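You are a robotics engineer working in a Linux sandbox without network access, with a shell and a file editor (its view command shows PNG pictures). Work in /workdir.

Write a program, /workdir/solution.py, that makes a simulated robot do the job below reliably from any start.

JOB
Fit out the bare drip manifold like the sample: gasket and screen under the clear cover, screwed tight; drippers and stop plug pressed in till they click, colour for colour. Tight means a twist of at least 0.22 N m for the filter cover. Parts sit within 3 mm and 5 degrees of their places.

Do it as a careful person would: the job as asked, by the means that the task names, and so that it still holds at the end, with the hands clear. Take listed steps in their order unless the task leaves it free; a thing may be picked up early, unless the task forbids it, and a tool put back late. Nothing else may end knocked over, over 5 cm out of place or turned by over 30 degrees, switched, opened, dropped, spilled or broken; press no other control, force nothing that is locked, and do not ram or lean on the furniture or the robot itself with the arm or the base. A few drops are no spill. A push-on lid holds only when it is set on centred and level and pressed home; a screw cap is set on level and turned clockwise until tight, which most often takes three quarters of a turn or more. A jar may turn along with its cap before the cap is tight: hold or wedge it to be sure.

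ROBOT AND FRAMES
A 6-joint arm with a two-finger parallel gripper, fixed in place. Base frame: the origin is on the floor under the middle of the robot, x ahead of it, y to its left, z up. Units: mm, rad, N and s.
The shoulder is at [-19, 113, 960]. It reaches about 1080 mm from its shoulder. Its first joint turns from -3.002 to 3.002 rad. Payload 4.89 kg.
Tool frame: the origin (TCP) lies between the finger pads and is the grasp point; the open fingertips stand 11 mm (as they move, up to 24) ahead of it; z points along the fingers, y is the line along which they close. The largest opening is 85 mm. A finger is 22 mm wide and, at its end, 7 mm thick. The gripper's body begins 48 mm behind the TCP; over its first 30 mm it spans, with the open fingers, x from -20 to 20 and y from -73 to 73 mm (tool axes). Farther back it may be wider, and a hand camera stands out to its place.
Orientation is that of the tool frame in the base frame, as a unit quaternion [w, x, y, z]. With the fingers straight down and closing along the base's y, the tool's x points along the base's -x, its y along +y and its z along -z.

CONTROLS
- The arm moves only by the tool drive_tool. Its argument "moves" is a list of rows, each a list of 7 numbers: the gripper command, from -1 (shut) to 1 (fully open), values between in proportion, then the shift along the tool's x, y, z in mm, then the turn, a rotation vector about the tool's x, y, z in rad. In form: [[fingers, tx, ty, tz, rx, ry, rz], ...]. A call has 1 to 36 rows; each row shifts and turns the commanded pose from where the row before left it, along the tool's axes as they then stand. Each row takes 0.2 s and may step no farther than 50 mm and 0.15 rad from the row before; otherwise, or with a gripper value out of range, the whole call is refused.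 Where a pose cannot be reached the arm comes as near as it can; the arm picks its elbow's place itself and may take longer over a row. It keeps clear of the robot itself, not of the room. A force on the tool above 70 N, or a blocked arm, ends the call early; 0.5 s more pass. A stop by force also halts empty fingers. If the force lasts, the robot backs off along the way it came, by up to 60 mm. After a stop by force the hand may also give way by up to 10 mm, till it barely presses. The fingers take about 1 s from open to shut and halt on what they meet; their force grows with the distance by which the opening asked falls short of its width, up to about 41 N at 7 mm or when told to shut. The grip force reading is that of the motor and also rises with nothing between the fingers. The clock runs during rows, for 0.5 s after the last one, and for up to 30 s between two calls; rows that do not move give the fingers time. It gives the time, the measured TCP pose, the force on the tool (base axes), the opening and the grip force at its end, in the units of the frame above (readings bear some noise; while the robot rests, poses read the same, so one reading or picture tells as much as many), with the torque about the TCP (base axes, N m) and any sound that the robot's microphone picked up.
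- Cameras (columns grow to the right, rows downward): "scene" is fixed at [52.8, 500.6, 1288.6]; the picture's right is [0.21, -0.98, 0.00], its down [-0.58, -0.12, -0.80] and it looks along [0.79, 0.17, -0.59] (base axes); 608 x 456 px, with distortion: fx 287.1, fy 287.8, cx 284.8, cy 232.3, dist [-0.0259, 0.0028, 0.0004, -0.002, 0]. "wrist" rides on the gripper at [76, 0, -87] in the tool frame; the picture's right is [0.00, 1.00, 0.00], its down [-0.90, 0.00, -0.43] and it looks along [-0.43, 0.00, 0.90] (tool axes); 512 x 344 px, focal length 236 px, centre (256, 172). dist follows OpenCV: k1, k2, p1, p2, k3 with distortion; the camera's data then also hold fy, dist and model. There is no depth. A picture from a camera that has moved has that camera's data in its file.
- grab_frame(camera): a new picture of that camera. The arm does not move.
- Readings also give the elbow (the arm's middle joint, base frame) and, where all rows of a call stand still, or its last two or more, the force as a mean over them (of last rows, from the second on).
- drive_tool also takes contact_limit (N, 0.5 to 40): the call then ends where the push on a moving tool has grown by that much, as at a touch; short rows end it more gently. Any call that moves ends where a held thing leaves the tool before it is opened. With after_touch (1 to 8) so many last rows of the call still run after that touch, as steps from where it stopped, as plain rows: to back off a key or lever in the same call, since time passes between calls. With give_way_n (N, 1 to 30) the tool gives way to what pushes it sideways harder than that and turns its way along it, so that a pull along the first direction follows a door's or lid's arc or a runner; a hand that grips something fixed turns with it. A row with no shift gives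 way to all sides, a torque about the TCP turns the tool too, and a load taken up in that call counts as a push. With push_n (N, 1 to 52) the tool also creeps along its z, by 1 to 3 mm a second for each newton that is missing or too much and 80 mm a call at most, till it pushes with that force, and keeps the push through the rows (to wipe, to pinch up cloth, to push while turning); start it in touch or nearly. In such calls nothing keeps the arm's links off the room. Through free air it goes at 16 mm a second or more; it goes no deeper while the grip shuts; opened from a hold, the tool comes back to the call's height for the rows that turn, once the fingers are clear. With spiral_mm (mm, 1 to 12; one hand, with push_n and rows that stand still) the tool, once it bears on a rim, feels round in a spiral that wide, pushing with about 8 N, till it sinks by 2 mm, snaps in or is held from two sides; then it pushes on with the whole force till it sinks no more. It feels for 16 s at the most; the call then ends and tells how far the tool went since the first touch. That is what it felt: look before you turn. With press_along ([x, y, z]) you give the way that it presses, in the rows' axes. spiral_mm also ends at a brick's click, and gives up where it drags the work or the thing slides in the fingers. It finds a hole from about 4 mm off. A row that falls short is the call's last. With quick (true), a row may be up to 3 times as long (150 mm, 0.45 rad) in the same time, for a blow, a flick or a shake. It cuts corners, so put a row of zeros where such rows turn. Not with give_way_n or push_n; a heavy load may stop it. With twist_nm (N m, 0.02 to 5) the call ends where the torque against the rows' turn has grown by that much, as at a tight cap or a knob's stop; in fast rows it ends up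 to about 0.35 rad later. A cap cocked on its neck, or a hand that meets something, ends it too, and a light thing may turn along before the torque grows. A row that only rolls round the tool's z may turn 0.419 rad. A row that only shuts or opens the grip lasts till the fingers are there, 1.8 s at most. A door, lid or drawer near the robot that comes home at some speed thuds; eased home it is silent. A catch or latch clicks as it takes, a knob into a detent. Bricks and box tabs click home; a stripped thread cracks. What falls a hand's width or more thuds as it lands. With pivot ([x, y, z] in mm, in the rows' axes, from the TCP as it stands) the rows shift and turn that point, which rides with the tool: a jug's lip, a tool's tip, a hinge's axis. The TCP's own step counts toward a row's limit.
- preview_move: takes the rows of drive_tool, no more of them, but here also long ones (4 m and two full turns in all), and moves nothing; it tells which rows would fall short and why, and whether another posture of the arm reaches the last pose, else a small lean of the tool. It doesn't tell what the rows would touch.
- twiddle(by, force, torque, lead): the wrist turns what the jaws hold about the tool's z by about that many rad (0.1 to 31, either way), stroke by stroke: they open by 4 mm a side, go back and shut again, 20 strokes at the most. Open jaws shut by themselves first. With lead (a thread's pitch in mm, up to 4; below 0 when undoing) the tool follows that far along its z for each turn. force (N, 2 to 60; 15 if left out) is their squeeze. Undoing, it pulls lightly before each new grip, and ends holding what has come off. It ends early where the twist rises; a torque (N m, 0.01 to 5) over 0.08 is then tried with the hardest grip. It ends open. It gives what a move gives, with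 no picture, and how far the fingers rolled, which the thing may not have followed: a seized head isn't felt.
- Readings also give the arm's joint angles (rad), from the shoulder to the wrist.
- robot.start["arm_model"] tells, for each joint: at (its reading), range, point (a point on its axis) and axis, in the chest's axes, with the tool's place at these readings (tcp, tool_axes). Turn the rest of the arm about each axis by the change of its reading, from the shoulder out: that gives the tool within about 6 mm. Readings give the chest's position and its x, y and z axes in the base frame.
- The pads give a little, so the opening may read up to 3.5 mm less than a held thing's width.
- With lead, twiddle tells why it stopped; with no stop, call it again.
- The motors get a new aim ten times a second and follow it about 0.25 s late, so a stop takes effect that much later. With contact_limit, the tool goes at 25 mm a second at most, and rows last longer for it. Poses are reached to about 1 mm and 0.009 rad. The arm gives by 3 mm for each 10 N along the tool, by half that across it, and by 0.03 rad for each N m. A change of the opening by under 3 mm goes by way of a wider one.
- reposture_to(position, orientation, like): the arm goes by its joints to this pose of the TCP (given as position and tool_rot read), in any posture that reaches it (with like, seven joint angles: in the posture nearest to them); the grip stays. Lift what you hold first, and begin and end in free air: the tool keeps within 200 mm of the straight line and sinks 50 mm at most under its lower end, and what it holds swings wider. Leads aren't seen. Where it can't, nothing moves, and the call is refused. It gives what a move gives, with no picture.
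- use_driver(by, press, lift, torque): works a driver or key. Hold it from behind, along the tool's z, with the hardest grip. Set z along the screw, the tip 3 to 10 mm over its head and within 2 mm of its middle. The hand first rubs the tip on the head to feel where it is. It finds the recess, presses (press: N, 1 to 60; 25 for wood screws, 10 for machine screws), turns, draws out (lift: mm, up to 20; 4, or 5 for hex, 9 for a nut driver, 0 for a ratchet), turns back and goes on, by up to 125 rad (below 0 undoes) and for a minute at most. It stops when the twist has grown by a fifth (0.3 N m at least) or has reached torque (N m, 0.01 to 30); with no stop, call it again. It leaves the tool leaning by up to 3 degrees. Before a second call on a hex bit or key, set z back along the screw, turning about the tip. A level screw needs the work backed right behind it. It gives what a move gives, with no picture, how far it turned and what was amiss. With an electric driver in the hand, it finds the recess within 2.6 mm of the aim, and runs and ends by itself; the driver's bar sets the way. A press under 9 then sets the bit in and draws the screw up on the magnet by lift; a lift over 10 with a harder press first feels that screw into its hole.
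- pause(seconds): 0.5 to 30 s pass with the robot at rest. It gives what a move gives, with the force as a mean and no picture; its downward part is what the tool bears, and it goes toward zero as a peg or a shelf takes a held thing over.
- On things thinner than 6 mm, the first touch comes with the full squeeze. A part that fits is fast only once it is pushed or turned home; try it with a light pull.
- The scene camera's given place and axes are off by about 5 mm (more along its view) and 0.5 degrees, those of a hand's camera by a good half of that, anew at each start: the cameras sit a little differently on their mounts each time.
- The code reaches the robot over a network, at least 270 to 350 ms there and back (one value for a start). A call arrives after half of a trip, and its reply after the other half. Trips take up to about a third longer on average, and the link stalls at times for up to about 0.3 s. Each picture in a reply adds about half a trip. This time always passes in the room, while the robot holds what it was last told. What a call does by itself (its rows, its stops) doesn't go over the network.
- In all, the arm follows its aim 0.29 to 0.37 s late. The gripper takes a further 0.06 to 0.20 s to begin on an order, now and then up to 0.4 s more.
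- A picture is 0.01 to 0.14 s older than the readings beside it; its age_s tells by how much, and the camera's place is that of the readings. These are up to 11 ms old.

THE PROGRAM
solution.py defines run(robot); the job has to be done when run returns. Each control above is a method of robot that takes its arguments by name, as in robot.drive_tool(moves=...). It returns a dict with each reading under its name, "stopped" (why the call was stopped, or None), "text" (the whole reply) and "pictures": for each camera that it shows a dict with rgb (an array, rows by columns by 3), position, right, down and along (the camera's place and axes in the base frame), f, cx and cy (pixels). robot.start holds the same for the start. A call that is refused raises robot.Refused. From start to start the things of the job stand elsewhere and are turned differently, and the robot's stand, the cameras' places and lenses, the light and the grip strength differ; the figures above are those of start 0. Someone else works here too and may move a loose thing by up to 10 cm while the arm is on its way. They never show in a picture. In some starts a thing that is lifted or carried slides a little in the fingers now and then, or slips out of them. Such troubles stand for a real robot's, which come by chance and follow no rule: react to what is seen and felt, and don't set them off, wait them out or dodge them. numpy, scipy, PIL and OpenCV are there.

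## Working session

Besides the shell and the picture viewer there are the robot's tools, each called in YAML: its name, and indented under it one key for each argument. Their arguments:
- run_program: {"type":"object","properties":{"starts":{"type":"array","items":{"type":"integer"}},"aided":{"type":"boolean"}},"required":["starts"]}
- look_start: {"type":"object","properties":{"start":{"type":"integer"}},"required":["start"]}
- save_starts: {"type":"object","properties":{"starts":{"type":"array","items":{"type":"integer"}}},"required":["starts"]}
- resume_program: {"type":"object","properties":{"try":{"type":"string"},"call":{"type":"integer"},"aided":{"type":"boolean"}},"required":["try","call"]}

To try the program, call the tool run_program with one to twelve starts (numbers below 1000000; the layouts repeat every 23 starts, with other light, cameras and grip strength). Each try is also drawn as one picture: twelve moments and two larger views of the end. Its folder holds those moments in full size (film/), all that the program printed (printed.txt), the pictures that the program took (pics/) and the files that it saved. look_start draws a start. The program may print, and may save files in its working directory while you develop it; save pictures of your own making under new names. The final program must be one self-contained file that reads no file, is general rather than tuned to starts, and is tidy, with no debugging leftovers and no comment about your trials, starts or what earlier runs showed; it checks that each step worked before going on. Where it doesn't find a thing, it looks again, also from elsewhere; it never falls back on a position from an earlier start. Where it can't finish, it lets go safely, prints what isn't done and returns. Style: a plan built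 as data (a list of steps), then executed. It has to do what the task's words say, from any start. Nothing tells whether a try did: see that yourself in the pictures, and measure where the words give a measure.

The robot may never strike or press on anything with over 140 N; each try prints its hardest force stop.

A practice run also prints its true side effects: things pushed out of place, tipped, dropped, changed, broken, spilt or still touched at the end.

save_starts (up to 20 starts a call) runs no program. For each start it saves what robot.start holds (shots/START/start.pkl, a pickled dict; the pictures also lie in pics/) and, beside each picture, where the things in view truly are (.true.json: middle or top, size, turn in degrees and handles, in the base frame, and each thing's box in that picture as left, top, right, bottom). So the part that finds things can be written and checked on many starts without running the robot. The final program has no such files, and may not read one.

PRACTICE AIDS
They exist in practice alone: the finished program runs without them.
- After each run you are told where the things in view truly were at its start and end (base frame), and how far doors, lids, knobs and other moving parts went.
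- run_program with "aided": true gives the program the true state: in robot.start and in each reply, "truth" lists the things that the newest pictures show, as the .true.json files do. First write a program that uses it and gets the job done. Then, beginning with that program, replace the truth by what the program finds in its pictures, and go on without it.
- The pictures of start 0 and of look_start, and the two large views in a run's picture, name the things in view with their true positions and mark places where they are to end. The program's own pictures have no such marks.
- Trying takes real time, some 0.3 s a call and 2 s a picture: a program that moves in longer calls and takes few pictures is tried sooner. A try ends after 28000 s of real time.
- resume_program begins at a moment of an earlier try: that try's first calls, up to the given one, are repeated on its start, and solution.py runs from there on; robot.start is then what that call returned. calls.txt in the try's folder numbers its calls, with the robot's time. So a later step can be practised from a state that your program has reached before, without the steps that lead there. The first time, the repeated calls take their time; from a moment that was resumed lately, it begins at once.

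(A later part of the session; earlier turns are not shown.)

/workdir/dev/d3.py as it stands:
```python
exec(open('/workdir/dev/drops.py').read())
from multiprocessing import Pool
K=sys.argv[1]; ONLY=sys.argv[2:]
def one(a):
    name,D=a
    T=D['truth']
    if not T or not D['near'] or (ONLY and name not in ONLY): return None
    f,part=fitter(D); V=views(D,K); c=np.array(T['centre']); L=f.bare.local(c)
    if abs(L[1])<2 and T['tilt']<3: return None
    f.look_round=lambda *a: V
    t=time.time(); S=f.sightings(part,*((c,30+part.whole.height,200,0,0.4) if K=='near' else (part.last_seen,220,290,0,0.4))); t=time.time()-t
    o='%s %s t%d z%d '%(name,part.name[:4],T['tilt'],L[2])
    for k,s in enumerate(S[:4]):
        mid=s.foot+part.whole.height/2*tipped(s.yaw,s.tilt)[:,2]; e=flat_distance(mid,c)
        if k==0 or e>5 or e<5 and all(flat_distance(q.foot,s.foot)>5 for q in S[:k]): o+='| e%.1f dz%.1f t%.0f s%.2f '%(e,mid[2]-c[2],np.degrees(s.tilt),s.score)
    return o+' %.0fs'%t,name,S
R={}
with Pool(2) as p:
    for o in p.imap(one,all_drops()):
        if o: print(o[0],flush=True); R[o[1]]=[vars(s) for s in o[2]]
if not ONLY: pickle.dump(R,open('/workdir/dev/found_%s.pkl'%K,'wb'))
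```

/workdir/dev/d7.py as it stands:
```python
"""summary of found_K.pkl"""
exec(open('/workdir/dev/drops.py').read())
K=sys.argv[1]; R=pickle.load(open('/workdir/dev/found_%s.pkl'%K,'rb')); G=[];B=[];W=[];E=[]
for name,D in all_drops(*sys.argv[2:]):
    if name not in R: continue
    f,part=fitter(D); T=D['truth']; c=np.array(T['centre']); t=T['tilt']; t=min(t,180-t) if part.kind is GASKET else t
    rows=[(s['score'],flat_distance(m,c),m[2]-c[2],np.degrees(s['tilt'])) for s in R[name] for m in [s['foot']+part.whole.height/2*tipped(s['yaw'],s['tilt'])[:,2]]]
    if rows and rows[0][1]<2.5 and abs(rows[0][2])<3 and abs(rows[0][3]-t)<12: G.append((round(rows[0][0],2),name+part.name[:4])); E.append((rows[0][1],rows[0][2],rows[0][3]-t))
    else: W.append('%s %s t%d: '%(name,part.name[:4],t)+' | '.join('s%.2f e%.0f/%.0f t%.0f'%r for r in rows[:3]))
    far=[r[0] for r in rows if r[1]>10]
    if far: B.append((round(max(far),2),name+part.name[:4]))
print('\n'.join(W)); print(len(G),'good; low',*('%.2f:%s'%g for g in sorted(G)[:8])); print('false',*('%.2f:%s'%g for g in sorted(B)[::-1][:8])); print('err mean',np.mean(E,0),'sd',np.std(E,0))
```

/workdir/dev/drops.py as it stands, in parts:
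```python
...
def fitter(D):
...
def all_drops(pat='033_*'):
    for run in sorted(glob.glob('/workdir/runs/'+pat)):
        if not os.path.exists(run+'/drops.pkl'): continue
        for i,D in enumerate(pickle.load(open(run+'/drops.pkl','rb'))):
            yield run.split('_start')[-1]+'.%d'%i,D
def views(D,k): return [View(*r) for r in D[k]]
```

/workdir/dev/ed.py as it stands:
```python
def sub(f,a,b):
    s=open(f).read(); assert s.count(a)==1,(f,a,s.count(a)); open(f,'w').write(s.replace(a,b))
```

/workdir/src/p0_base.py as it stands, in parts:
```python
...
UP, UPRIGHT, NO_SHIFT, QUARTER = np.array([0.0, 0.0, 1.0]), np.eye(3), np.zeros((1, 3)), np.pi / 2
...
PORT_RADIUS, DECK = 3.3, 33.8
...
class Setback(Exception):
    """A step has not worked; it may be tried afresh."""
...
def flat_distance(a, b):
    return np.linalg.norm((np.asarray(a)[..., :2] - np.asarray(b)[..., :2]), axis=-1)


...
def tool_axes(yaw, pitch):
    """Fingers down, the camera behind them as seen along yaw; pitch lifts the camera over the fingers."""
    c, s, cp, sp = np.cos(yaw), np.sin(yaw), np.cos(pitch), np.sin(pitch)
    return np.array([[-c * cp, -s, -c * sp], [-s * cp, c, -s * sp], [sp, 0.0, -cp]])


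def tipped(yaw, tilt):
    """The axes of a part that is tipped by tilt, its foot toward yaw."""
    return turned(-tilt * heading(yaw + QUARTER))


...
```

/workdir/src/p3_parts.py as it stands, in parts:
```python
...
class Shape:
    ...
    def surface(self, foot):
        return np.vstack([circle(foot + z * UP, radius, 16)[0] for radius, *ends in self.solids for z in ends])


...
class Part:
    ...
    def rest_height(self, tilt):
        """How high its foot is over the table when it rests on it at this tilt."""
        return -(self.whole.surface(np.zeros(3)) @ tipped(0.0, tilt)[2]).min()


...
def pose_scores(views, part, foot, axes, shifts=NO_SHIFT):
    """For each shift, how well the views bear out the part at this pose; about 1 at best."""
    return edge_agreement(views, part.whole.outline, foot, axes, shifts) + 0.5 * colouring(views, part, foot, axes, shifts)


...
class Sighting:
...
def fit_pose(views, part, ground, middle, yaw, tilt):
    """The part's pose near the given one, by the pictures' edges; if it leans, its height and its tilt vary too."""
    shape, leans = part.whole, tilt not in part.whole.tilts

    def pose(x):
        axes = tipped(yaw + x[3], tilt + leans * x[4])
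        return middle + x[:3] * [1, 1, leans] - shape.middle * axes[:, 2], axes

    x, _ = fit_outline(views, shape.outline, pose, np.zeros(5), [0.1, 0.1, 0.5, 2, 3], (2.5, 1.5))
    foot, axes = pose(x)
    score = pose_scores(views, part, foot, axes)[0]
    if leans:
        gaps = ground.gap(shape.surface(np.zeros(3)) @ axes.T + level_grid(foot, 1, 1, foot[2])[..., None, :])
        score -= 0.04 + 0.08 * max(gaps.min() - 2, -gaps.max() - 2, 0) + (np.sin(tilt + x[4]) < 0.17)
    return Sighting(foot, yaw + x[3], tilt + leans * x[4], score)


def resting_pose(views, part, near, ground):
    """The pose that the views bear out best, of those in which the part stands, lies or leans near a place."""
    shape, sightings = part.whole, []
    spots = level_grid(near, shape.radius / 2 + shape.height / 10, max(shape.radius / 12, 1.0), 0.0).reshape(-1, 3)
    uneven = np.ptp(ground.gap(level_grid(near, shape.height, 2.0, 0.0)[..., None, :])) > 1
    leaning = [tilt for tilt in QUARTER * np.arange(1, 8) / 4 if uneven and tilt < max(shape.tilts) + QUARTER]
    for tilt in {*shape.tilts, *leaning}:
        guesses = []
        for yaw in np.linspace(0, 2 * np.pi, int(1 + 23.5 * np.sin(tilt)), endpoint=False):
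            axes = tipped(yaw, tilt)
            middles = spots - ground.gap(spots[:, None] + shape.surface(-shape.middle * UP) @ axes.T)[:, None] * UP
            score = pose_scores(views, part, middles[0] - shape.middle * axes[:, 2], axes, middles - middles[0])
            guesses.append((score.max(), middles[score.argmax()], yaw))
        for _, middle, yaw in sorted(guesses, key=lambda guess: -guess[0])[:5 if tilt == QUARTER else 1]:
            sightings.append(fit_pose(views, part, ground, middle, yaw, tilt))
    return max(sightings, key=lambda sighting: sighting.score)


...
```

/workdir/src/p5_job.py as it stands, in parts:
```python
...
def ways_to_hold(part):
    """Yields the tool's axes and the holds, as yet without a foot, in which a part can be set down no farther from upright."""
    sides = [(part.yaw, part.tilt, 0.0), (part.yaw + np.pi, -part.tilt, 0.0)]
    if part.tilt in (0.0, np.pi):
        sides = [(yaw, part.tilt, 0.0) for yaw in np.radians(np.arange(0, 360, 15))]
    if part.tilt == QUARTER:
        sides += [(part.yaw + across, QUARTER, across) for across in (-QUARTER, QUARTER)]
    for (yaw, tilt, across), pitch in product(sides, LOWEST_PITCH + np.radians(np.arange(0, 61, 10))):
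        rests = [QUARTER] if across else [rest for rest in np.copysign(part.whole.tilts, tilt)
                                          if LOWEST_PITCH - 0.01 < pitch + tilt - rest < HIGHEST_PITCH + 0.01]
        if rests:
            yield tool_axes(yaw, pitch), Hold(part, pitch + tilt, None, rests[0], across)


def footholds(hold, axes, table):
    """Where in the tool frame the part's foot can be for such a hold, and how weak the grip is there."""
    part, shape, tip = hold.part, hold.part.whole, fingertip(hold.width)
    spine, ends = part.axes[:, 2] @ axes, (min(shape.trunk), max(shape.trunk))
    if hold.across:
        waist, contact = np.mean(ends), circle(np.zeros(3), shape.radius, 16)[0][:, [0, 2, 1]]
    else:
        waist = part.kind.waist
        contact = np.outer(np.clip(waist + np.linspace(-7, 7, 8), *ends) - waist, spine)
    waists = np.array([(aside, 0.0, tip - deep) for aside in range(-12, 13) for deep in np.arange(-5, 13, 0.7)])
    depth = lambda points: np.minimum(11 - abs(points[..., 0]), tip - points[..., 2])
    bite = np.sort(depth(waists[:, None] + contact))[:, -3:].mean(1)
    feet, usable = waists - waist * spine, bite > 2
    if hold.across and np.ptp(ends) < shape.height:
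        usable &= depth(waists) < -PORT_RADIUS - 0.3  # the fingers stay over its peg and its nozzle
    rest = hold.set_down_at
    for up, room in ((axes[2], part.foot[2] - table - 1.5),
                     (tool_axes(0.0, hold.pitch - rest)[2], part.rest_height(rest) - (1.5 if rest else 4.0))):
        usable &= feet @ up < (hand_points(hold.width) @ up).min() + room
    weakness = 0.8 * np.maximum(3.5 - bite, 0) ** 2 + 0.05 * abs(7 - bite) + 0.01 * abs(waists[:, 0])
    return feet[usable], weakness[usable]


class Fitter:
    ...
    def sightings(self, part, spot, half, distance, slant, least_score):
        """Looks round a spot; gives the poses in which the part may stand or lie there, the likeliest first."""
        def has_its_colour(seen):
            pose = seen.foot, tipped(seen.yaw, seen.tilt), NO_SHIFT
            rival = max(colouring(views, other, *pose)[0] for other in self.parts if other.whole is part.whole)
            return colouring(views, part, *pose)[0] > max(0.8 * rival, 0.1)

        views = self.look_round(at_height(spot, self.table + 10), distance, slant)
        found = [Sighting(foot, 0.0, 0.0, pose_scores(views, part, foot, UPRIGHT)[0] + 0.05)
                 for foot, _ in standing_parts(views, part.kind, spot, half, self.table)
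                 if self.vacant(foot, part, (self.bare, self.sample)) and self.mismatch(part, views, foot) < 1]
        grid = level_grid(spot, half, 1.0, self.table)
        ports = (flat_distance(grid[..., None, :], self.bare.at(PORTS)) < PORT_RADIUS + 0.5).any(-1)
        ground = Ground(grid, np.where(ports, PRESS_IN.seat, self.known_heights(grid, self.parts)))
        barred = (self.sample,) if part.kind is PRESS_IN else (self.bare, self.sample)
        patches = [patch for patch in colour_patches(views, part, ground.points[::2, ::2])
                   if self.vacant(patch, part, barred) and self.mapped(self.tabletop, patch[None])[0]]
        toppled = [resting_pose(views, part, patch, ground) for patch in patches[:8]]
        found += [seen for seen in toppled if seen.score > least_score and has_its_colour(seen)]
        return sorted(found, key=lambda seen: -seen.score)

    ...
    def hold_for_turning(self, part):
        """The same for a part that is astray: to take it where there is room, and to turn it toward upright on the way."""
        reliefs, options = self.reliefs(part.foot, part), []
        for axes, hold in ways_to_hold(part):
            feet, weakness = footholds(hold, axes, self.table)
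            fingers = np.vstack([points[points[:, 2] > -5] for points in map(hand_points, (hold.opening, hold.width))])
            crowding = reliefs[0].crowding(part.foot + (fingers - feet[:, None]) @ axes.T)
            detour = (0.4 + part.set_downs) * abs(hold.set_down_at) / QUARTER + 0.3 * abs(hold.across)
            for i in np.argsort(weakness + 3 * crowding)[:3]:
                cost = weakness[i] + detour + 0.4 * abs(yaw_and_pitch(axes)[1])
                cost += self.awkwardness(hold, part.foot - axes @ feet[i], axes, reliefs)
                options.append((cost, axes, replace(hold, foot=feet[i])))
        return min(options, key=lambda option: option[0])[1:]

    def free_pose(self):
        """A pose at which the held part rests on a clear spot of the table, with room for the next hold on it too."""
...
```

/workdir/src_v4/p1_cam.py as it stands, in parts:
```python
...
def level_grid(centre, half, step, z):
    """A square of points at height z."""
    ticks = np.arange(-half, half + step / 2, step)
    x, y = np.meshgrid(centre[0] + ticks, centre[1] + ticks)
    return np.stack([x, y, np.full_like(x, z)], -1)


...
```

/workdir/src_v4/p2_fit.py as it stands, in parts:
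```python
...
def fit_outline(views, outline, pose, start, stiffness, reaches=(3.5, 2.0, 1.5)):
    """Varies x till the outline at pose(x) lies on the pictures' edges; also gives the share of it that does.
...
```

View /workdir/v/ends.png

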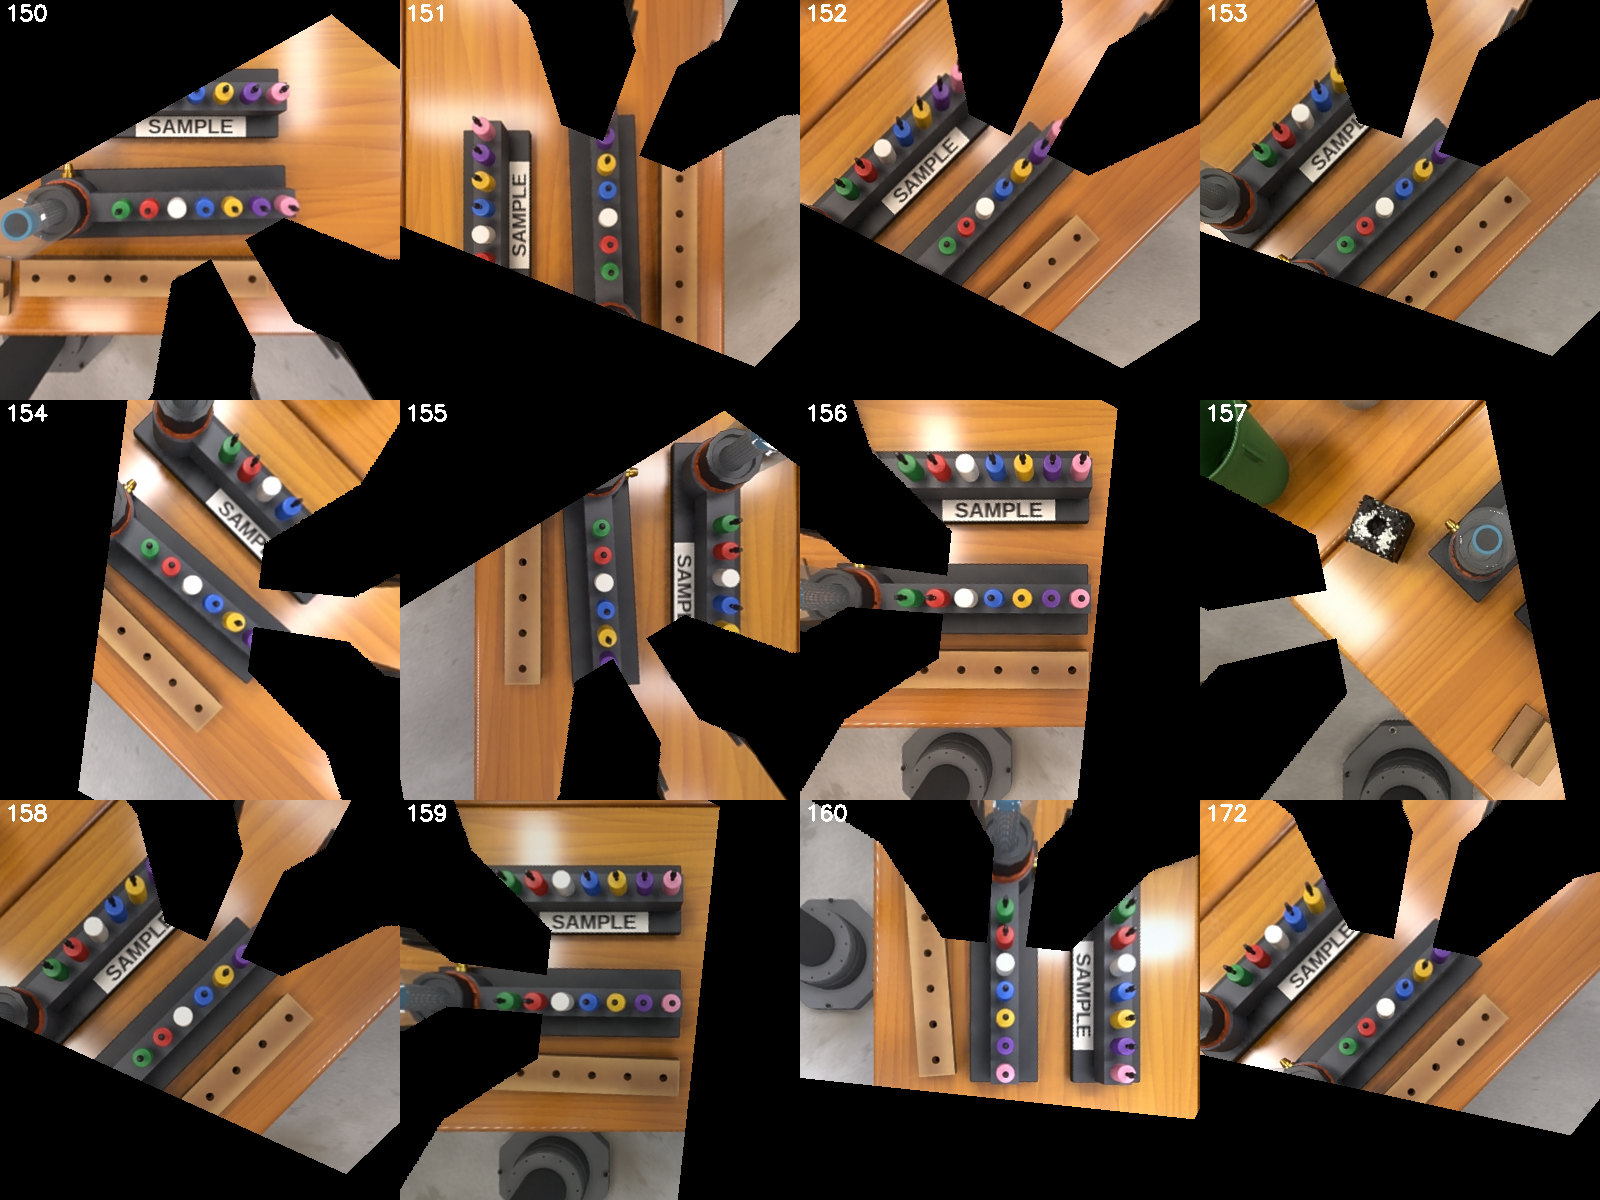

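```bash
cd /workdir && while pgrep -f dev/d3.py >/dev/null; do sleep 5; done; python dev/d7.py near; grep -E "cove|scre|gask" dev/o_near.txt
```

```text
23.0 cove t25: s0.44 e138/-49 t90
24.3 drip t70: s0.41 e101/10 t67 | s0.40 e71/8 t90
25.1 drip t91: s0.87 e1/4 t90
27.0 gask t15: s1.22 e0/2 t0 | s1.18 e1/6 t0
28.5 drip t91: 
34.0 gask t17: s1.13 e1/5 t0 | s1.10 e1/4 t0 | s1.09 e1/4 t0
34.9 stop t180: s1.04 e1/-0 t0 | s0.84 e28/-2 t17 | s0.47 e91/-4 t90
58 good; low 0.64:23.3drip 0.70:33.4drip 0.75:31.6drip 0.76:30.0scre 0.78:33.1drip 0.79:27.2cove 0.80:26.0cove 0.80:26.2drip
false 0.84:34.9stop 0.62:27.2cove 0.58:33.5stop 0.50:34.2cove 0.49:26.0cove 0.46:29.6stop 0.46:23.5stop 0.45:25.5stop
err mean [ 0.6 -0.2 -0.9] sd [0.3 0.6 2.1]
23.0 cove t25 z73 | e138.3 dz-49.0 t90 s0.44  15s
26.0 cove t92 z22 | e1.3 dz1.1 t90 s0.80 | e131.2 dz37.0 t180 s0.49 | e83.8 dz1.1 t90 s0.43  11s
27.0 gask t165 z8 | e0.4 dz1.9 t0 s1.22  0s
27.1 scre t0 z29 | e0.8 dz-0.1 t0 s1.20  13s
27.2 cove t92 z23 | e0.9 dz2.1 t90 s0.79 | e86.4 dz1.0 t90 s0.62 | e164.7 dz13.7 t134 s0.51  16s
28.0 scre t90 z10 | e0.9 dz0.3 t90 s0.88  11s
28.1 cove t93 z24 | e1.3 dz-0.1 t90 s0.81  9s
30.0 scre t90 z9 | e1.8 dz0.4 t90 s0.76 | e1.5 dz0.4 t90 s0.72  13s
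31.0 scre t0 z28 | e0.4 dz0.0 t0 s1.27  7s
32.0 gask t0 z14 | e0.1 dz-0.4 t0 s1.37 | e7.6 dz-4.4 t0 s0.73  0s
32.1 scre t90 z10 | e0.7 dz0.1 t90 s0.88 | e0.7 dz0.1 t90 s0.87  17s
34.0 gask t163 z9 | e1.4 dz4.8 t0 s1.13  0s
34.2 cove t93 z24 | e1.6 dz0.1 t90 s0.80 | e126.1 dz24.1 t133 s0.50 | e131.0 dz20.7 t158 s0.46  22s
```

```bash
cd /workdir && cat dev/d4.py; grep -E "^(25.1|34.9|32.6|23.3|24.3|28.5)" dev/o_near.txt; python dev/d4.py near 34.9:0 25.1:0 34.0:0 32.6:0
```

```text
exec(open('/workdir/dev/drops.py').read())
K=sys.argv[1]; R=pickle.load(open('/workdir/dev/found_%s.pkl'%K,'rb')); want=[a.split(':') for a in sys.argv[2:]]
DD=dict(all_drops()); rows=[]
for name,k in want:
    D=DD[name]; f,part=fitter(D); V=views(D,K); s=Sighting(**R[name][int(k)]); ax=tipped(s.yaw,s.tilt); tiles=[]
    mid=s.foot+part.whole.height/2*ax[:,2]
    for v in V:
        p=v.project(mid); n=64 if part.kind is PRESS_IN else 128; z=192/n
        t=cv2.resize(cv2.getRectSubPix(np.uint8(v.rgb[...,::-1]),(n,n),tuple(map(float,p))),(192,192),interpolation=cv2.INTER_CUBIC)
        pts,_=seen_outline(v,part.whole.outline,s.foot,ax)
        for q in (v.project(s.foot+pts@ax.T)-p)*z+95.5: cv2.circle(t,tuple(int(round(x)) for x in q),1,(0,255,0),-1)
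        tiles.append(t)
    t=np.hstack(tiles); cv2.putText(t,'%s t%.0f s%.2f c%.2f'%(name,np.degrees(s.tilt),s.score,colouring(V,part,s.foot,ax,NO_SHIFT)[0]),(2,14),0,.5,(255,255,0),1); rows.append(t)
if len(rows)%2: rows.append(rows[0]*0)
cv2.imwrite('/workdir/v/a.png',np.vstack([np.hstack(rows[i:i+2]) for i in range(0,len(rows),2)]))
23.3 drip t91 z8 | e0.4 dz-0.5 t90 s0.64  7s
24.3 drip t70 z10 | e101.1 dz10.3 t67 s0.41 | e70.5 dz8.4 t90 s0.40  23s
25.1 drip t91 z8 | e0.7 dz3.6 t90 s0.87  10s
28.5 drip t91 z20  17s
32.6 stop t180 z12 | e0.9 dz-0.4 t180 s1.13 | e56.4 dz22.4 t104 s0.42 | e59.9 dz34.5 t111 s0.41  8s
34.9 stop t180 z12 | e0.8 dz-0.2 t0 s1.04 | e28.1 dz-1.5 t17 s0.84 | e91.0 dz-4.5 t90 s0.47 | e47.8 dz29.3 t90 s0.45  11s
```

View /workdir/v/a.png

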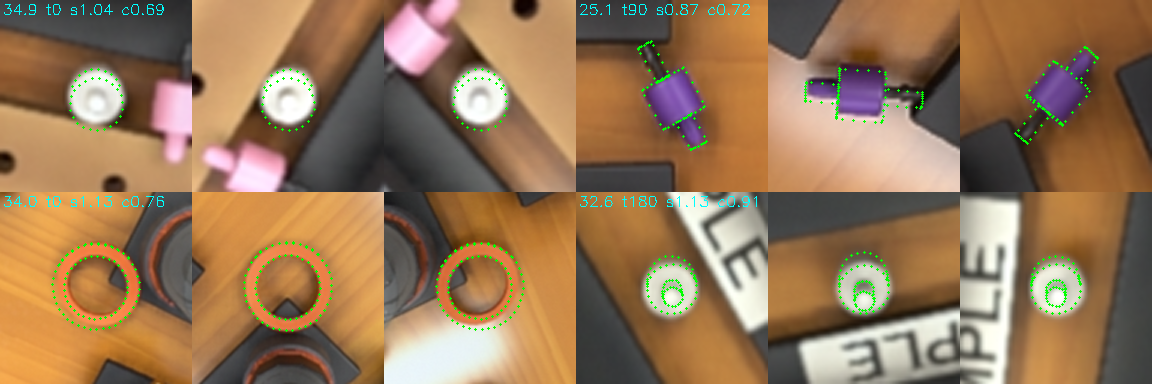

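```bash
cd /workdir && python - <<'E'
exec(open('dev/ed.py').read())
sub('src/p3_parts.py','''    """The part's pose near the given one, by the pictures' edges; if it leans, its height and its tilt vary too."""
    shape, leans = part.whole, tilt not in part.whole.tilts

    def pose(x):
        axes = tipped(yaw + x[3], tilt + leans * x[4])
        return middle + x[:3] * [1, 1, leans] - shape.middle * axes[:, 2], axes

    x, _ = fit_outline(views, shape.outline, pose, np.zeros(5), [0.1, 0.1, 0.5, 2, 3], (2.5, 1.5))
    foot, axes = pose(x)
    score = pose_scores(views, part, foot, axes)[0]
    if leans:
        gaps = ground.gap(shape.surface(np.zeros(3)) @ axes.T + level_grid(foot, 1, 1, foot[2])[..., None, :])
        score -= 0.04 + 0.08 * max(gaps.min() - 2, -gaps.max() - 2, 0) + (np.sin(tilt + x[4]) < 0.17)
    return Sighting(foot, yaw + x[3], tilt + leans * x[4], score)
''','''    """The part's pose near the given one, by the pictures' edges; its tilt varies only if it leans."""
    shape, leans = part.whole, tilt not in part.whole.tilts

    def pose(x):
        axes = tipped(yaw + x[3], tilt + leans * x[4])
        return middle + x[:3] - shape.middle * axes[:, 2], axes

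    x, _ = fit_outline(views, shape.outline, pose, np.zeros(5), [0.1, 0.1, 0.5, 2, 3], (2.5, 1.5))
    foot, axes = pose(x)
    gaps = ground.gap(shape.surface(np.zeros(3)) @ axes.T + level_grid(foot, 1.5, 1.5, foot[2])[..., None, :])
    gap = np.clip(0.0, gaps.min(), gaps.max())
    doubt = 0.08 * max(abs(gap) - 2, 0) + leans * (0.04 + (np.sin(tilt + x[4]) < 0.17))
    return Sighting(foot - np.clip(gap, -2, 2) * UP, yaw + x[3], tilt + leans * x[4],
                    pose_scores(views, part, foot, axes)[0] - doubt)
''')
E
OMP_NUM_THREADS=1 python dev/d3.py near 34.9 25.1 34.0 27.0 23.3 33.4 30.0 27.2 26.0 32.6
```

```text
23.3 drip t91 z8 | e0.4 dz-0.5 t90 s0.64  6s
25.1 drip t91 z8 | e0.6 dz-0.4 t90 s0.93  10s
26.0 cove t92 z22 | e1.2 dz0.9 t90 s0.84 | e132.0 dz37.0 t180 s0.48 | e68.2 dz1.1 t90 s0.44  8s
27.0 gask t165 z8 | e0.4 dz1.2 t0 s1.19  0s
27.2 cove t92 z23 | e0.7 dz1.0 t90 s0.69 | e86.1 dz2.1 t90 s0.61 | e164.7 dz13.5 t134 s0.51  15s
30.0 scre t90 z9 | e1.5 dz0.3 t90 s0.82 | e0.7 dz0.3 t90 s0.81  12s
32.6 stop t180 z12 | e0.8 dz-0.4 t180 s1.13 | e56.4 dz22.4 t104 s0.42 | e59.9 dz32.9 t111 s0.41  9s
33.4 drip t91 z7 | e0.5 dz-0.2 t90 s0.70  4s
34.0 gask t163 z9 | e1.4 dz4.8 t0 s1.13  0s
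34.9 stop t180 z12 | e0.8 dz1.1 t180 s1.04 | e28.1 dz0.1 t17 s0.84 | e91.0 dz-4.5 t90 s0.48 | e44.2 dz35.7 t156 s0.43  13s
```

```bash
cd /workdir && cat > dev/d10.py <<'E'
exec(open('/workdir/dev/drops.py').read())
DD=dict(all_drops()); fp=fit_pose
for name in sys.argv[1:]:
    D=DD[name]; f,part=fitter(D); V=views(D,'near'); c=np.array(D['truth']['centre']); print(name,D['truth'],f.table)
    def fit_pose(views,part,ground,middle,yaw,tilt):
        s=fp(views,part,ground,middle,yaw,tilt); m=s.foot+part.whole.height/2*tipped(s.yaw,s.tilt)[:,2]
        if flat_distance(m,c)<8: print('  from',middle-c,'t%.0f y%.0f'%(np.degrees(tilt),np.degrees(yaw)),'->',m-c,'t%.0f y%.0f s%.2f raw %.2f'%(np.degrees(s.tilt),np.degrees(s.yaw),s.score,pose_scores(views,part,s.foot,tipped(s.yaw,s.tilt))[0]))
        return s
    f.look_round=lambda *a: V
    f.sightings(part,c,30+part.whole.height,200,0,0.4)
E
OMP_NUM_THREADS=1 python dev/d10.py 34.0 27.0 27.2 23.3
```

```text
34.0 {'name': 'gasket', 'centre': [-1.0, 781.0, 749.0], 'size': [51.0, 51.0, 4.0], 'yaw': 130.0, 'tilt': 163, 'foot_top_z': [737.0, 762.0]} 739.8208697487308
  from [-1.7 -0.9  3.8] t0 y0 -> [ 0.4 -1.1  3.8] t0 y0 s1.11 raw 1.10
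  from [ 2.8 -0.9  3.8] t0 y0 -> [ 0.4 -1.3  3.8] t0 y0 s1.09 raw 1.09
27.0 {'name': 'gasket', 'centre': [426.0, 672.0, 748.0], 'size': [51.0, 51.0, 4.0], 'yaw': -44.0, 'tilt': 165, 'foot_top_z': [739.0, 758.0]} 739.8692957651647
  from [ 2.9 -0.1  1.9] t0 y0 -> [0.4 0.1 1.2] t0 y0 s1.19 raw 1.23
27.2 {'name': 'filter cover', 'centre': [507.0, 703.0, 763.0], 'size': [49.0, 49.0, 60.0], 'yaw': 4.0, 'tilt': 92, 'foot_top_z': [732.0, 794.0]} 739.8692957651647
  from [  0.1 -22.    2.1] t90 y270 -> [-0.1  0.7  1. ] t90 y274 s0.69 raw 0.83
  from [ 10.2 -20.    1. ] t90 y285 -> [4.4 1.7 0.7] t90 y283 s0.47 raw 0.46
  from [  2.1 -13.9   1.8] t68 y278 -> [-1.   6.1  8.1] t74 y276 s0.50 raw 0.53
  from [  4.1 -26.   17.3] t112 y278 -> [ 1.  -4.4  8.1] t111 y276 s0.42 raw 0.45
23.3 {'name': 'dripper', 'centre': [469.0, 596.0, 748.0], 'size': [16.0, 16.0, 36.0], 'yaw': 12.0, 'tilt': 91, 'foot_top_z': [737.0, 759.0]} 739.905204647352
  from [-0.4  1.5  8.9] t0 y0 -> [-1.   1.2  9.9] t0 y0 s0.29 raw 0.31
  from [ 0.6  0.5 -0.5] t90 y105 -> [ 0.2 -0.4 -0.5] t90 y103 s0.64 raw 0.64
  from [-1.4  0.5 -0.4] t90 y90 -> [-0.5 -0.5 -0.4] t90 y95 s0.59 raw 0.59
  from [1.6 0.5 8.3] t90 y195 -> [3.8 0.4 9.9] t90 y193 s0.39 raw 0.39
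  from [2.6 0.5 8.3] t90 y180 -> [3.3 0.4 8. ] t90 y178 s0.37 raw 0.39
  from [ 0.6  0.5 -0.5] t90 y285 -> [-0.3  1.6 -0.5] t90 y282 s0.37 raw 0.37
  from [0.6 2.5 8.7] t22 y120 -> [0.5 1.7 9.2] t21 y135 s0.29 raw 0.35
  from [0.6 2.5 6. ] t45 y106 -> [0.7 3.1 7. ] t48 y108 s0.28 raw 0.37
  from [-0.4 -0.5  1.6] t68 y98 -> [-0.2 -1.3  0.7] t81 y99 s0.58 raw 0.62
  from [-0.4  1.5  1.6] t112 y98 -> [-0.3  0.4  0.2] t97 y100 s0.60 raw 0.64
  from [ 1.6 -3.5 10.4] t158 y120 -> [ 1.8 -4.  10.6] t160 y118 s0.53 raw 0.57
```

```bash
cd /workdir && python - <<'E'
exec(open('dev/ed.py').read())
sub('src/p3_parts.py','''    gap = np.clip(0.0, gaps.min(), gaps.max())
    doubt = 0.08 * max(abs(gap) - 2, 0) + leans * (0.04 + (np.sin(tilt + x[4]) < 0.17))
    return Sighting(foot - np.clip(gap, -2, 2) * UP, yaw + x[3], tilt + leans * x[4],
                    pose_scores(views, part, foot, axes)[0] - doubt)
''','''    gap = np.clip(0.0, gaps.min(), gaps.max())
    foot = foot - np.clip(gap, -2, 2) * UP
    doubt = 0.08 * max(abs(gap) - 3, 0) + leans * (0.04 + (np.sin(tilt + x[4]) < 0.17))
    return Sighting(foot, yaw + x[3], tilt + leans * x[4], pose_scores(views, part, foot, axes)[0] - doubt)
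''')
sub('src/p3_parts.py','level_grid(near, shape.height, 2.0, 0.0)','level_grid(near, max(shape.height, shape.radius), 2.0, 0.0)')
sub('src/p5_job.py','''"""Yields the tool's axes and the holds, as yet without a foot, in which a part can be set down no farther from upright."""''','''"""Yields the tool's axes and the holds, as yet without a foot, for setting a part down no farther from upright."""''')
E
OMP_NUM_THREADS=1 python dev/d10.py 34.0 27.0 27.2; OMP_NUM_THREADS=1 python dev/d3.py near > dev/o_near.txt;  python dev/d7.py near
```

```text
34.0 {'name': 'gasket', 'centre': [-1.0, 781.0, 749.0], 'size': [51.0, 51.0, 4.0], 'yaw': 130.0, 'tilt': 163, 'foot_top_z': [737.0, 762.0]} 739.8208697487308
  from [-1.7 -0.9  3.8] t0 y0 -> [ 0.4 -1.1  3.8] t0 y0 s1.10 raw 1.10
  from [-1.7 -0.9  2.4] t22 y40 -> [ 0.4 -0.2  0.3] t17 y88 s1.26 raw 1.30
  from [-1.7 -0.9 10. ] t45 y148 -> [-1.1 -0.6 10. ] t45 y148 s0.82 raw 0.86
  from [-1.7 -0.9 15. ] t68 y164 -> [-1.4 -0.9 14.9] t67 y166 s0.46 raw 0.50
  from [ 2.8 -0.9  3.8] t0 y0 -> [ 0.4 -1.3  3.8] t0 y0 s1.09 raw 1.09
  from [ 2.8 -0.9  2.4] t22 y40 -> [ 0.4 -0.2  0.4] t18 y84 s1.26 raw 1.30
  from [ 2.8 -0.9 10.5] t45 y21 -> [ 2.4 -0.8 10.2] t44 y22 s0.85 raw 0.89
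  from [ 2.8 -3.  15.1] t68 y295 -> [ 2.6 -3.4 15. ] t67 y295 s0.49 raw 0.53
27.0 {'name': 'gasket', 'centre': [426.0, 672.0, 748.0], 'size': [51.0, 51.0, 4.0], 'yaw': -44.0, 'tilt': 165, 'foot_top_z': [739.0, 758.0]} 739.8692957651647
  from [ 2.9 -0.1  1.9] t0 y0 -> [0.4 0.1 1.2] t0 y0 s1.23 raw 1.23
  from [ 2.9 -0.1  3.4] t22 y40 -> [ 0.2 -0.2  0.9] t15 y38 s1.25 raw 1.29
  from [ 2.9 -2.3 11.3] t45 y42 -> [ 3.  -1.9 10.9] t44 y39 s0.80 raw 0.84
  from [ 5.   4.1 24.1] t68 y229 -> [ 4.4  4.4 24.1] t67 y229 s0.54 raw 0.58
27.2 {'name': 'filter cover', 'centre': [507.0, 703.0, 763.0], 'size': [49.0, 49.0, 60.0], 'yaw': 4.0, 'tilt': 92, 'foot_top_z': [732.0, 794.0]} 739.8692957651647
  from [  0.1 -22.    2.1] t90 y270 -> [-0.1  0.7  1. ] t90 y274 s0.73 raw 0.83
  from [ 10.2 -20.    1. ] t90 y285 -> [4.4 1.7 0.7] t90 y283 s0.46 raw 0.46
  from [  2.1 -13.9   1.8] t68 y278 -> [-1.   6.1  8.1] t74 y276 s0.49 raw 0.53
  from [  4.1 -26.   17.3] t112 y278 -> [ 1.  -4.4  8.1] t111 y276 s0.41 raw 0.45
23.0 cove t25: s0.44 e138/-49 t90
24.3 drip t70: s0.41 e101/10 t67
27.8 drip t29: s0.85 e1/-3 t155
28.5 drip t91: 
61 good; low 0.64:23.3drip 0.70:33.4drip 0.73:27.2cove 0.75:31.6drip 0.78:33.1drip 0.80:34.2cove 0.81:27.5drip 0.81:28.1cove
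false 0.84:34.9stop 0.61:27.2cove 0.58:33.5stop 0.50:34.2cove 0.48:26.0cove 0.46:23.5stop 0.45:32.6stop 0.45:25.5stop
err mean [ 0.6 -0.1 -0.8] sd [0.3 0.6 2. ]
```

```bash
cd /workdir && python dev/d4.py near 27.8:0 23.3:0 27.2:0 33.4:0; OMP_NUM_THREADS=1 python dev/d10.py 27.8;  OMP_NUM_THREADS=1 python dev/d9.py
```

```text
27.8 {'name': 'dripper', 'centre': [585.0, 600.0, 785.0], 'size': [16.0, 16.0, 36.0], 'yaw': -153.0, 'tilt': 29, 'foot_top_z': [764.0, 806.0]} 739.8692957651647
  from [-0.5  3.5  5.7] t0 y0 -> [-0.1  4.   6.7] t0 y0 s0.42 raw 0.42
  from [ 1.5  2.5 -3.7] t90 y240 -> [ 2.7  2.5 -3.6] t90 y237 s0.49 raw 0.49
  from [ 2.5 -1.5 -3.7] t90 y195 -> [ 2.8 -2.  -3.7] t90 y196 s0.45 raw 0.45
  from [ 0.5 -0.5  5.5] t22 y280 -> [ 0.5 -0.4  1.6] t25 y266 s0.72 raw 0.92
  from [-0.5 -1.5  2.7] t45 y254 -> [ 0.1 -0.6  2.2] t41 y253 s0.63 raw 0.67
  from [ 2.5  4.5 -1.5] t68 y245 -> [3.4 4.9 0.1] t60 y247 s0.42 raw 0.46
  from [-0.5 -5.5 -1.9] t112 y82 -> [-0.2 -6.3 -3.3] t112 y83 s0.47 raw 0.51
  from [ 0.5 -2.5  3.8] t135 y85 -> [ 0.5 -2.   1.6] t140 y86 s0.50 raw 0.62
  from [ 0.5 -0.5 -2. ] t158 y80 -> [ 0.4 -1.3 -2.7] t155 y81 s0.85 raw 0.89
23.2 drip v-53 z16 t99 y90 | rad p10 ->90 weak 0.2 known 0.1 clut 0.0 strain 0.0 low 10.2
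23.3 drip v-46 z7 t90 y9 | ax p10 ->90 weak 0.7 known 0.8 clut 3.3 strain 0.0 low 10.6
24.4 drip v-45 z7 t90 y157 | ax p-10 ->90 weak 0.4 known 0.2 clut 0.0 strain 0.0 low 10.9
24.5 drip v-2 z41 t90 y9 | rad p10 ->90 weak 0.1 known 0.0 clut 0.1 strain 0.0 low 35.2
24.6 drip v-54 z7 t90 y0 | ax p30 ->90 weak 0.2 known 0.2 clut 0.0 strain 0.0 low 7.3
25.0 drip v-50 z10 t61 y87 | rad p-20 ->0 weak 0.2 known 0.6 clut 0.0 strain 0.0 low 5.6
25.1 drip v56 z7 t90 y117 | ax p-20 ->90 weak 0.4 known 0.6 clut 0.0 strain 0.0 low 9.7
25.3 drip v47 z8 t84 y163 | rad p10 ->-90 weak 0.3 known 3.4 clut 0.0 strain 0.0 low 2.4
25.4 drip v8 z50 t0 y134 | rad p0 ->0 weak 0.0 known 0.0 clut 0.0 strain 0.0 low 48.8
25.5 stop v-47 z7 t180 y134 | rad p30 ->180 weak 0.2 known 0.4 clut 0.0 strain 0.0 low 5.7
26.0 cove v184 z23 t90 y144 | ax p0 ->90 weak 0.1 known 0.0 clut 0.3 strain 0.0 low 28.9
26.2 drip v63 z7 t90 y22 | ax p30 ->90 weak 0.4 known 0.3 clut 0.0 strain 0.0 low 4.9
26.3 drip v-27 z28 t0 y132 | rad p-10 ->0 weak 0.3 known 0.1 clut 0.0 strain 0.0 low 22.2
26.4 drip v-55 z7 t90 y11 | ax p20 ->90 weak 0.4 known 0.6 clut 0.0 strain 0.0 low 7.9
26.5 drip v-51 z7 t90 y26 | ax p20 ->90 weak 1.4 known 0.7 clut 0.0 strain 0.0 low 10.3multiprocessing.pool.RemoteTraceback: 
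"""
Traceback (most recent call last):
  File "/workdir/dev/d9.py", line 10, in one
    t=time.time(); axes,hold=f.hold_for_turning(part); t=time.time()-t
                             ~~~~~~~~~~~~~~~~~~^^^^^^
  File "<string>", line 1337, in hold_for_turning
ValueError: min() iterable argument is empty
"""

The above exception was the direct cause of the following exception:

Traceback (most recent call last):
  File "/workdir/dev/d9.py", line 17, in <module>
    for o in p.imap(one,all_drops()):
             ~~~~~~^^^^^^^^^^^^^^^^^
ValueError: min() iterable argument is empty
```

View /workdir/v/a.png

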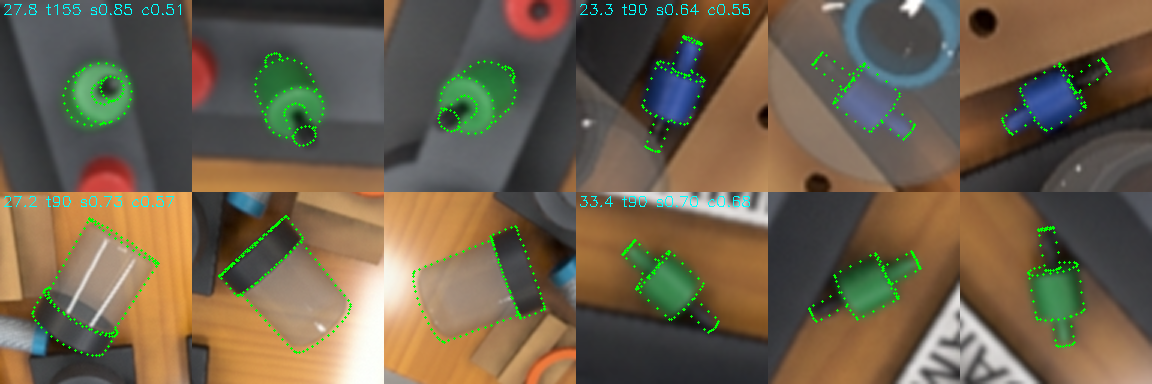

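```bash
cd /workdir && python - <<'E'
exec(open('dev/ed.py').read())
sub('src/p5_job.py','''    rest = hold.set_down_at
    for up, room in ((axes[2], part.foot[2] - table - 1.5),
                     (tool_axes(0.0, hold.pitch - rest)[2], part.rest_height(rest) - (1.5 if rest else 4.0))):''','''    rest = hold.set_down_at
    for up, room in ((axes[2], part.foot[2] - table - 1.5),
                     (tool_axes(0.0, hold.pitch - rest)[2],
                      part.rest_height(rest) - min(1.5 if rest else 4.0, part.kind.fingertips))):''')
sub('src/p5_job.py','''                options.append((cost, axes, replace(hold, foot=feet[i])))
''','''                options.append((cost, axes, replace(hold, foot=feet[i])))
        if not options:
            raise Setback(f"there is no way to take hold of the {part.name}")
''')
sub('src/p5_job.py','< PORT_RADIUS + 0.5).any(-1)','< PORT_RADIUS + 2).any(-1)')
sub('dev/d9.py','''    t=time.time(); axes,hold=f.hold_for_turning(part); t=time.time()-t
''','''    try: axes,hold=f.hold_for_turning(part)
    except Setback as e: return '%s %s t%.0f'%(name,e,np.degrees(part.tilt))
''')
E
OMP_NUM_THREADS=1 python dev/d3.py near 27.8 ;  OMP_NUM_THREADS=1 python dev/d9.py | tail -n +16
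```

```text
27.8 drip t29 z45 | e0.6 dz-0.4 t25 s0.93  3s
27.0 gask v-69 z23 t15 y86 | rad p0 ->0 weak 1.0 known 0.0 clut 0.0 strain 0.0 low 8.5
27.2 cove v7 z24 t90 y142 | rad p0 ->-90 weak 0.0 known 0.0 clut 0.0 strain 0.0 low 17.2
27.4 drip v-2 z41 t90 y166 | rad p0 ->-90 weak 0.1 known 0.0 clut 0.0 strain 0.0 low 36.0
27.5 drip v-130 z7 t90 y19 | rad p-30 ->0 weak 0.2 known 0.1 clut 0.0 strain 0.0 low 1.5
27.8 drip v4 z43 t155 y130 | rad p-10 ->90 weak 0.2 known 0.0 clut 0.0 strain 0.0 low 38.6
28.0 scre v-144 z10 t90 y49 | rad p0 ->-90 weak 0.3 known 0.1 clut 0.0 strain 0.0 low 4.3
28.1 cove v155 z24 t90 y112 | rad p-30 ->0 weak 0.0 known 0.1 clut 0.3 strain 0.0 low 13.5
28.2 drip v-45 z9 t68 y78 | rad p0 ->-90 weak 0.2 known 0.9 clut 0.0 strain 0.0 low 5.6
28.3 drip v-48 z7 t90 y173 | ax p20 ->90 weak 0.3 known 0.3 clut 0.0 strain 0.0 low 9.2
28.6 drip v45 z11 t119 y92 | rad p0 ->-90 weak 0.2 known 0.3 clut 1.0 strain 0.0 low 6.6
29.0 drip v57 z7 t90 y15 | ax p10 ->90 weak 0.2 known 0.0 clut 0.0 strain 0.0 low 10.1
29.1 drip v-43 z8 t90 y6 | ax p0 ->90 weak 0.4 known 0.3 clut 0.0 strain 0.0 low 12.0
29.2 drip v1 z7 t90 y174 | rad p0 ->90 weak 0.1 known 0.0 clut 0.0 strain 0.0 low 2.1
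29.3 drip v0 z41 t90 y0 | rad p-30 ->0 weak 0.1 known 0.0 clut 0.0 strain 0.1 low 34.3
29.4 drip v60 z7 t90 y77 | rad p0 ->90 weak 0.1 known 0.2 clut 0.0 strain 0.0 low 2.1
29.6 stop v3 z41 t90 y6 | rad p0 ->90 weak 0.1 known 0.0 clut 0.0 strain 0.0 low 36.0
30.0 scre v0 z10 t90 y172 | rad p10 ->90 weak 0.3 known 0.0 clut 0.0 strain 0.0 low 4.4
30.2 drip v-110 z7 t90 y166 | ax p-30 ->90 weak 0.2 known 0.2 clut 0.0 strain 0.0 low 6.8
30.3 drip v-29 z7 t90 y51 | rad p-30 ->0 weak 0.2 known 0.0 clut 0.0 strain 0.0 low 1.6
30.4 drip v-44 z7 t90 y171 | ax p-10 ->90 weak 0.2 known 0.3 clut 0.0 strain 0.0 low 10.1
30.6 drip v59 z10 t116 y84 | rad p-10 ->90 weak 0.2 known 0.3 clut 0.0 strain 0.0 low 3.4
31.2 drip v-46 z16 t90 y86 | rad p0 ->90 weak 0.3 known 0.1 clut 0.0 strain 0.0 low 12.3
31.3 drip v1 z41 t90 y0 | rad p0 ->-90 weak 0.1 known 0.0 clut 0.0 strain 0.0 low 36.0
31.5 drip v-52 z10 t82 y153 | rad p30 ->-90 weak 0.8 known 4.1 clut 0.0 strain 0.0 low 3.6
31.6 drip v-49 z7 t90 y29 | ax p20 ->90 weak 1.2 known 1.1 clut 0.0 strain 0.0 low 10.3
31.7 drip v-7 z50 t0 y135 | rad p0 ->0 weak 0.0 known 0.0 clut 0.0 strain 0.0 low 48.8
32.1 scre v-4 z10 t90 y4 | rad p0 ->90 weak 0.1 known 0.0 clut 0.0 strain 0.0 low 2.2
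32.3 drip v-67 z7 t90 y156 | ax p30 ->90 weak 0.2 known 0.1 clut 0.0 strain 0.0 low 6.8
32.6 stop v53 z7 t180 y46 | rad p30 ->180 weak 0.2 known 0.1 clut 1.9 strain 0.1 low 4.7
33.0 drip v59 z7 t90 y11 | ax p0 ->90 weak 1.4 known 0.1 clut 1.8 strain 0.0 low 12.6
33.1 drip v-51 z9 t70 y107 | rad p-30 ->0 weak 1.0 known 0.4 clut 0.0 strain 0.0 low 5.4
33.2 drip v-43 z7 t90 y11 | ax p30 ->90 weak 0.2 known 0.1 clut 0.0 strain 0.0 low 4.7
33.3 drip v-93 z21 t90 y125 | rad p-30 ->0 weak 0.1 known 0.1 clut 0.0 strain 0.0 low 14.4
33.4 drip v46 z7 t90 y148 | ax p10 ->90 weak 0.4 known 0.3 clut 0.0 strain 0.1 low 10.4
33.5 stop v45 z7 t90 y141 | ax p10 ->90 weak 0.4 known 0.5 clut 1.9 strain 0.0 low 10.0
34.0 gask v73 z23 t17 y43 | rad p0 ->0 weak 0.2 known 0.1 clut 0.0 strain 0.0 low 7.5
34.2 cove v2 z24 t90 y88 | rad p-30 ->0 weak 0.3 known 0.2 clut 0.0 strain 0.0 low 12.2
34.3 drip v-45 z16 t90 y112 | rad p0 ->-90 weak 0.8 known 0.1 clut 0.0 strain 0.0 low 14.2
34.4 drip v-22 z29 t159 y113 | rad p-10 ->90 weak 1.0 known 1.5 clut 0.0 strain 0.0 low 16.6
34.6 drip v6 z41 t90 y14 | rad p-30 ->0 weak 0.1 known 0.0 clut 0.0 strain 0.0 low 34.2
34.8 drip v-112 z7 t90 y6 | ax p0 ->90 weak 0.2 known 0.0 clut 0.0 strain 0.0 low 11.3
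34.9 stop v-47 z8 t180 y135 | rad p30 ->180 weak 0.3 known 0.4 clut 0.0 strain 0.0 low 6.6
```

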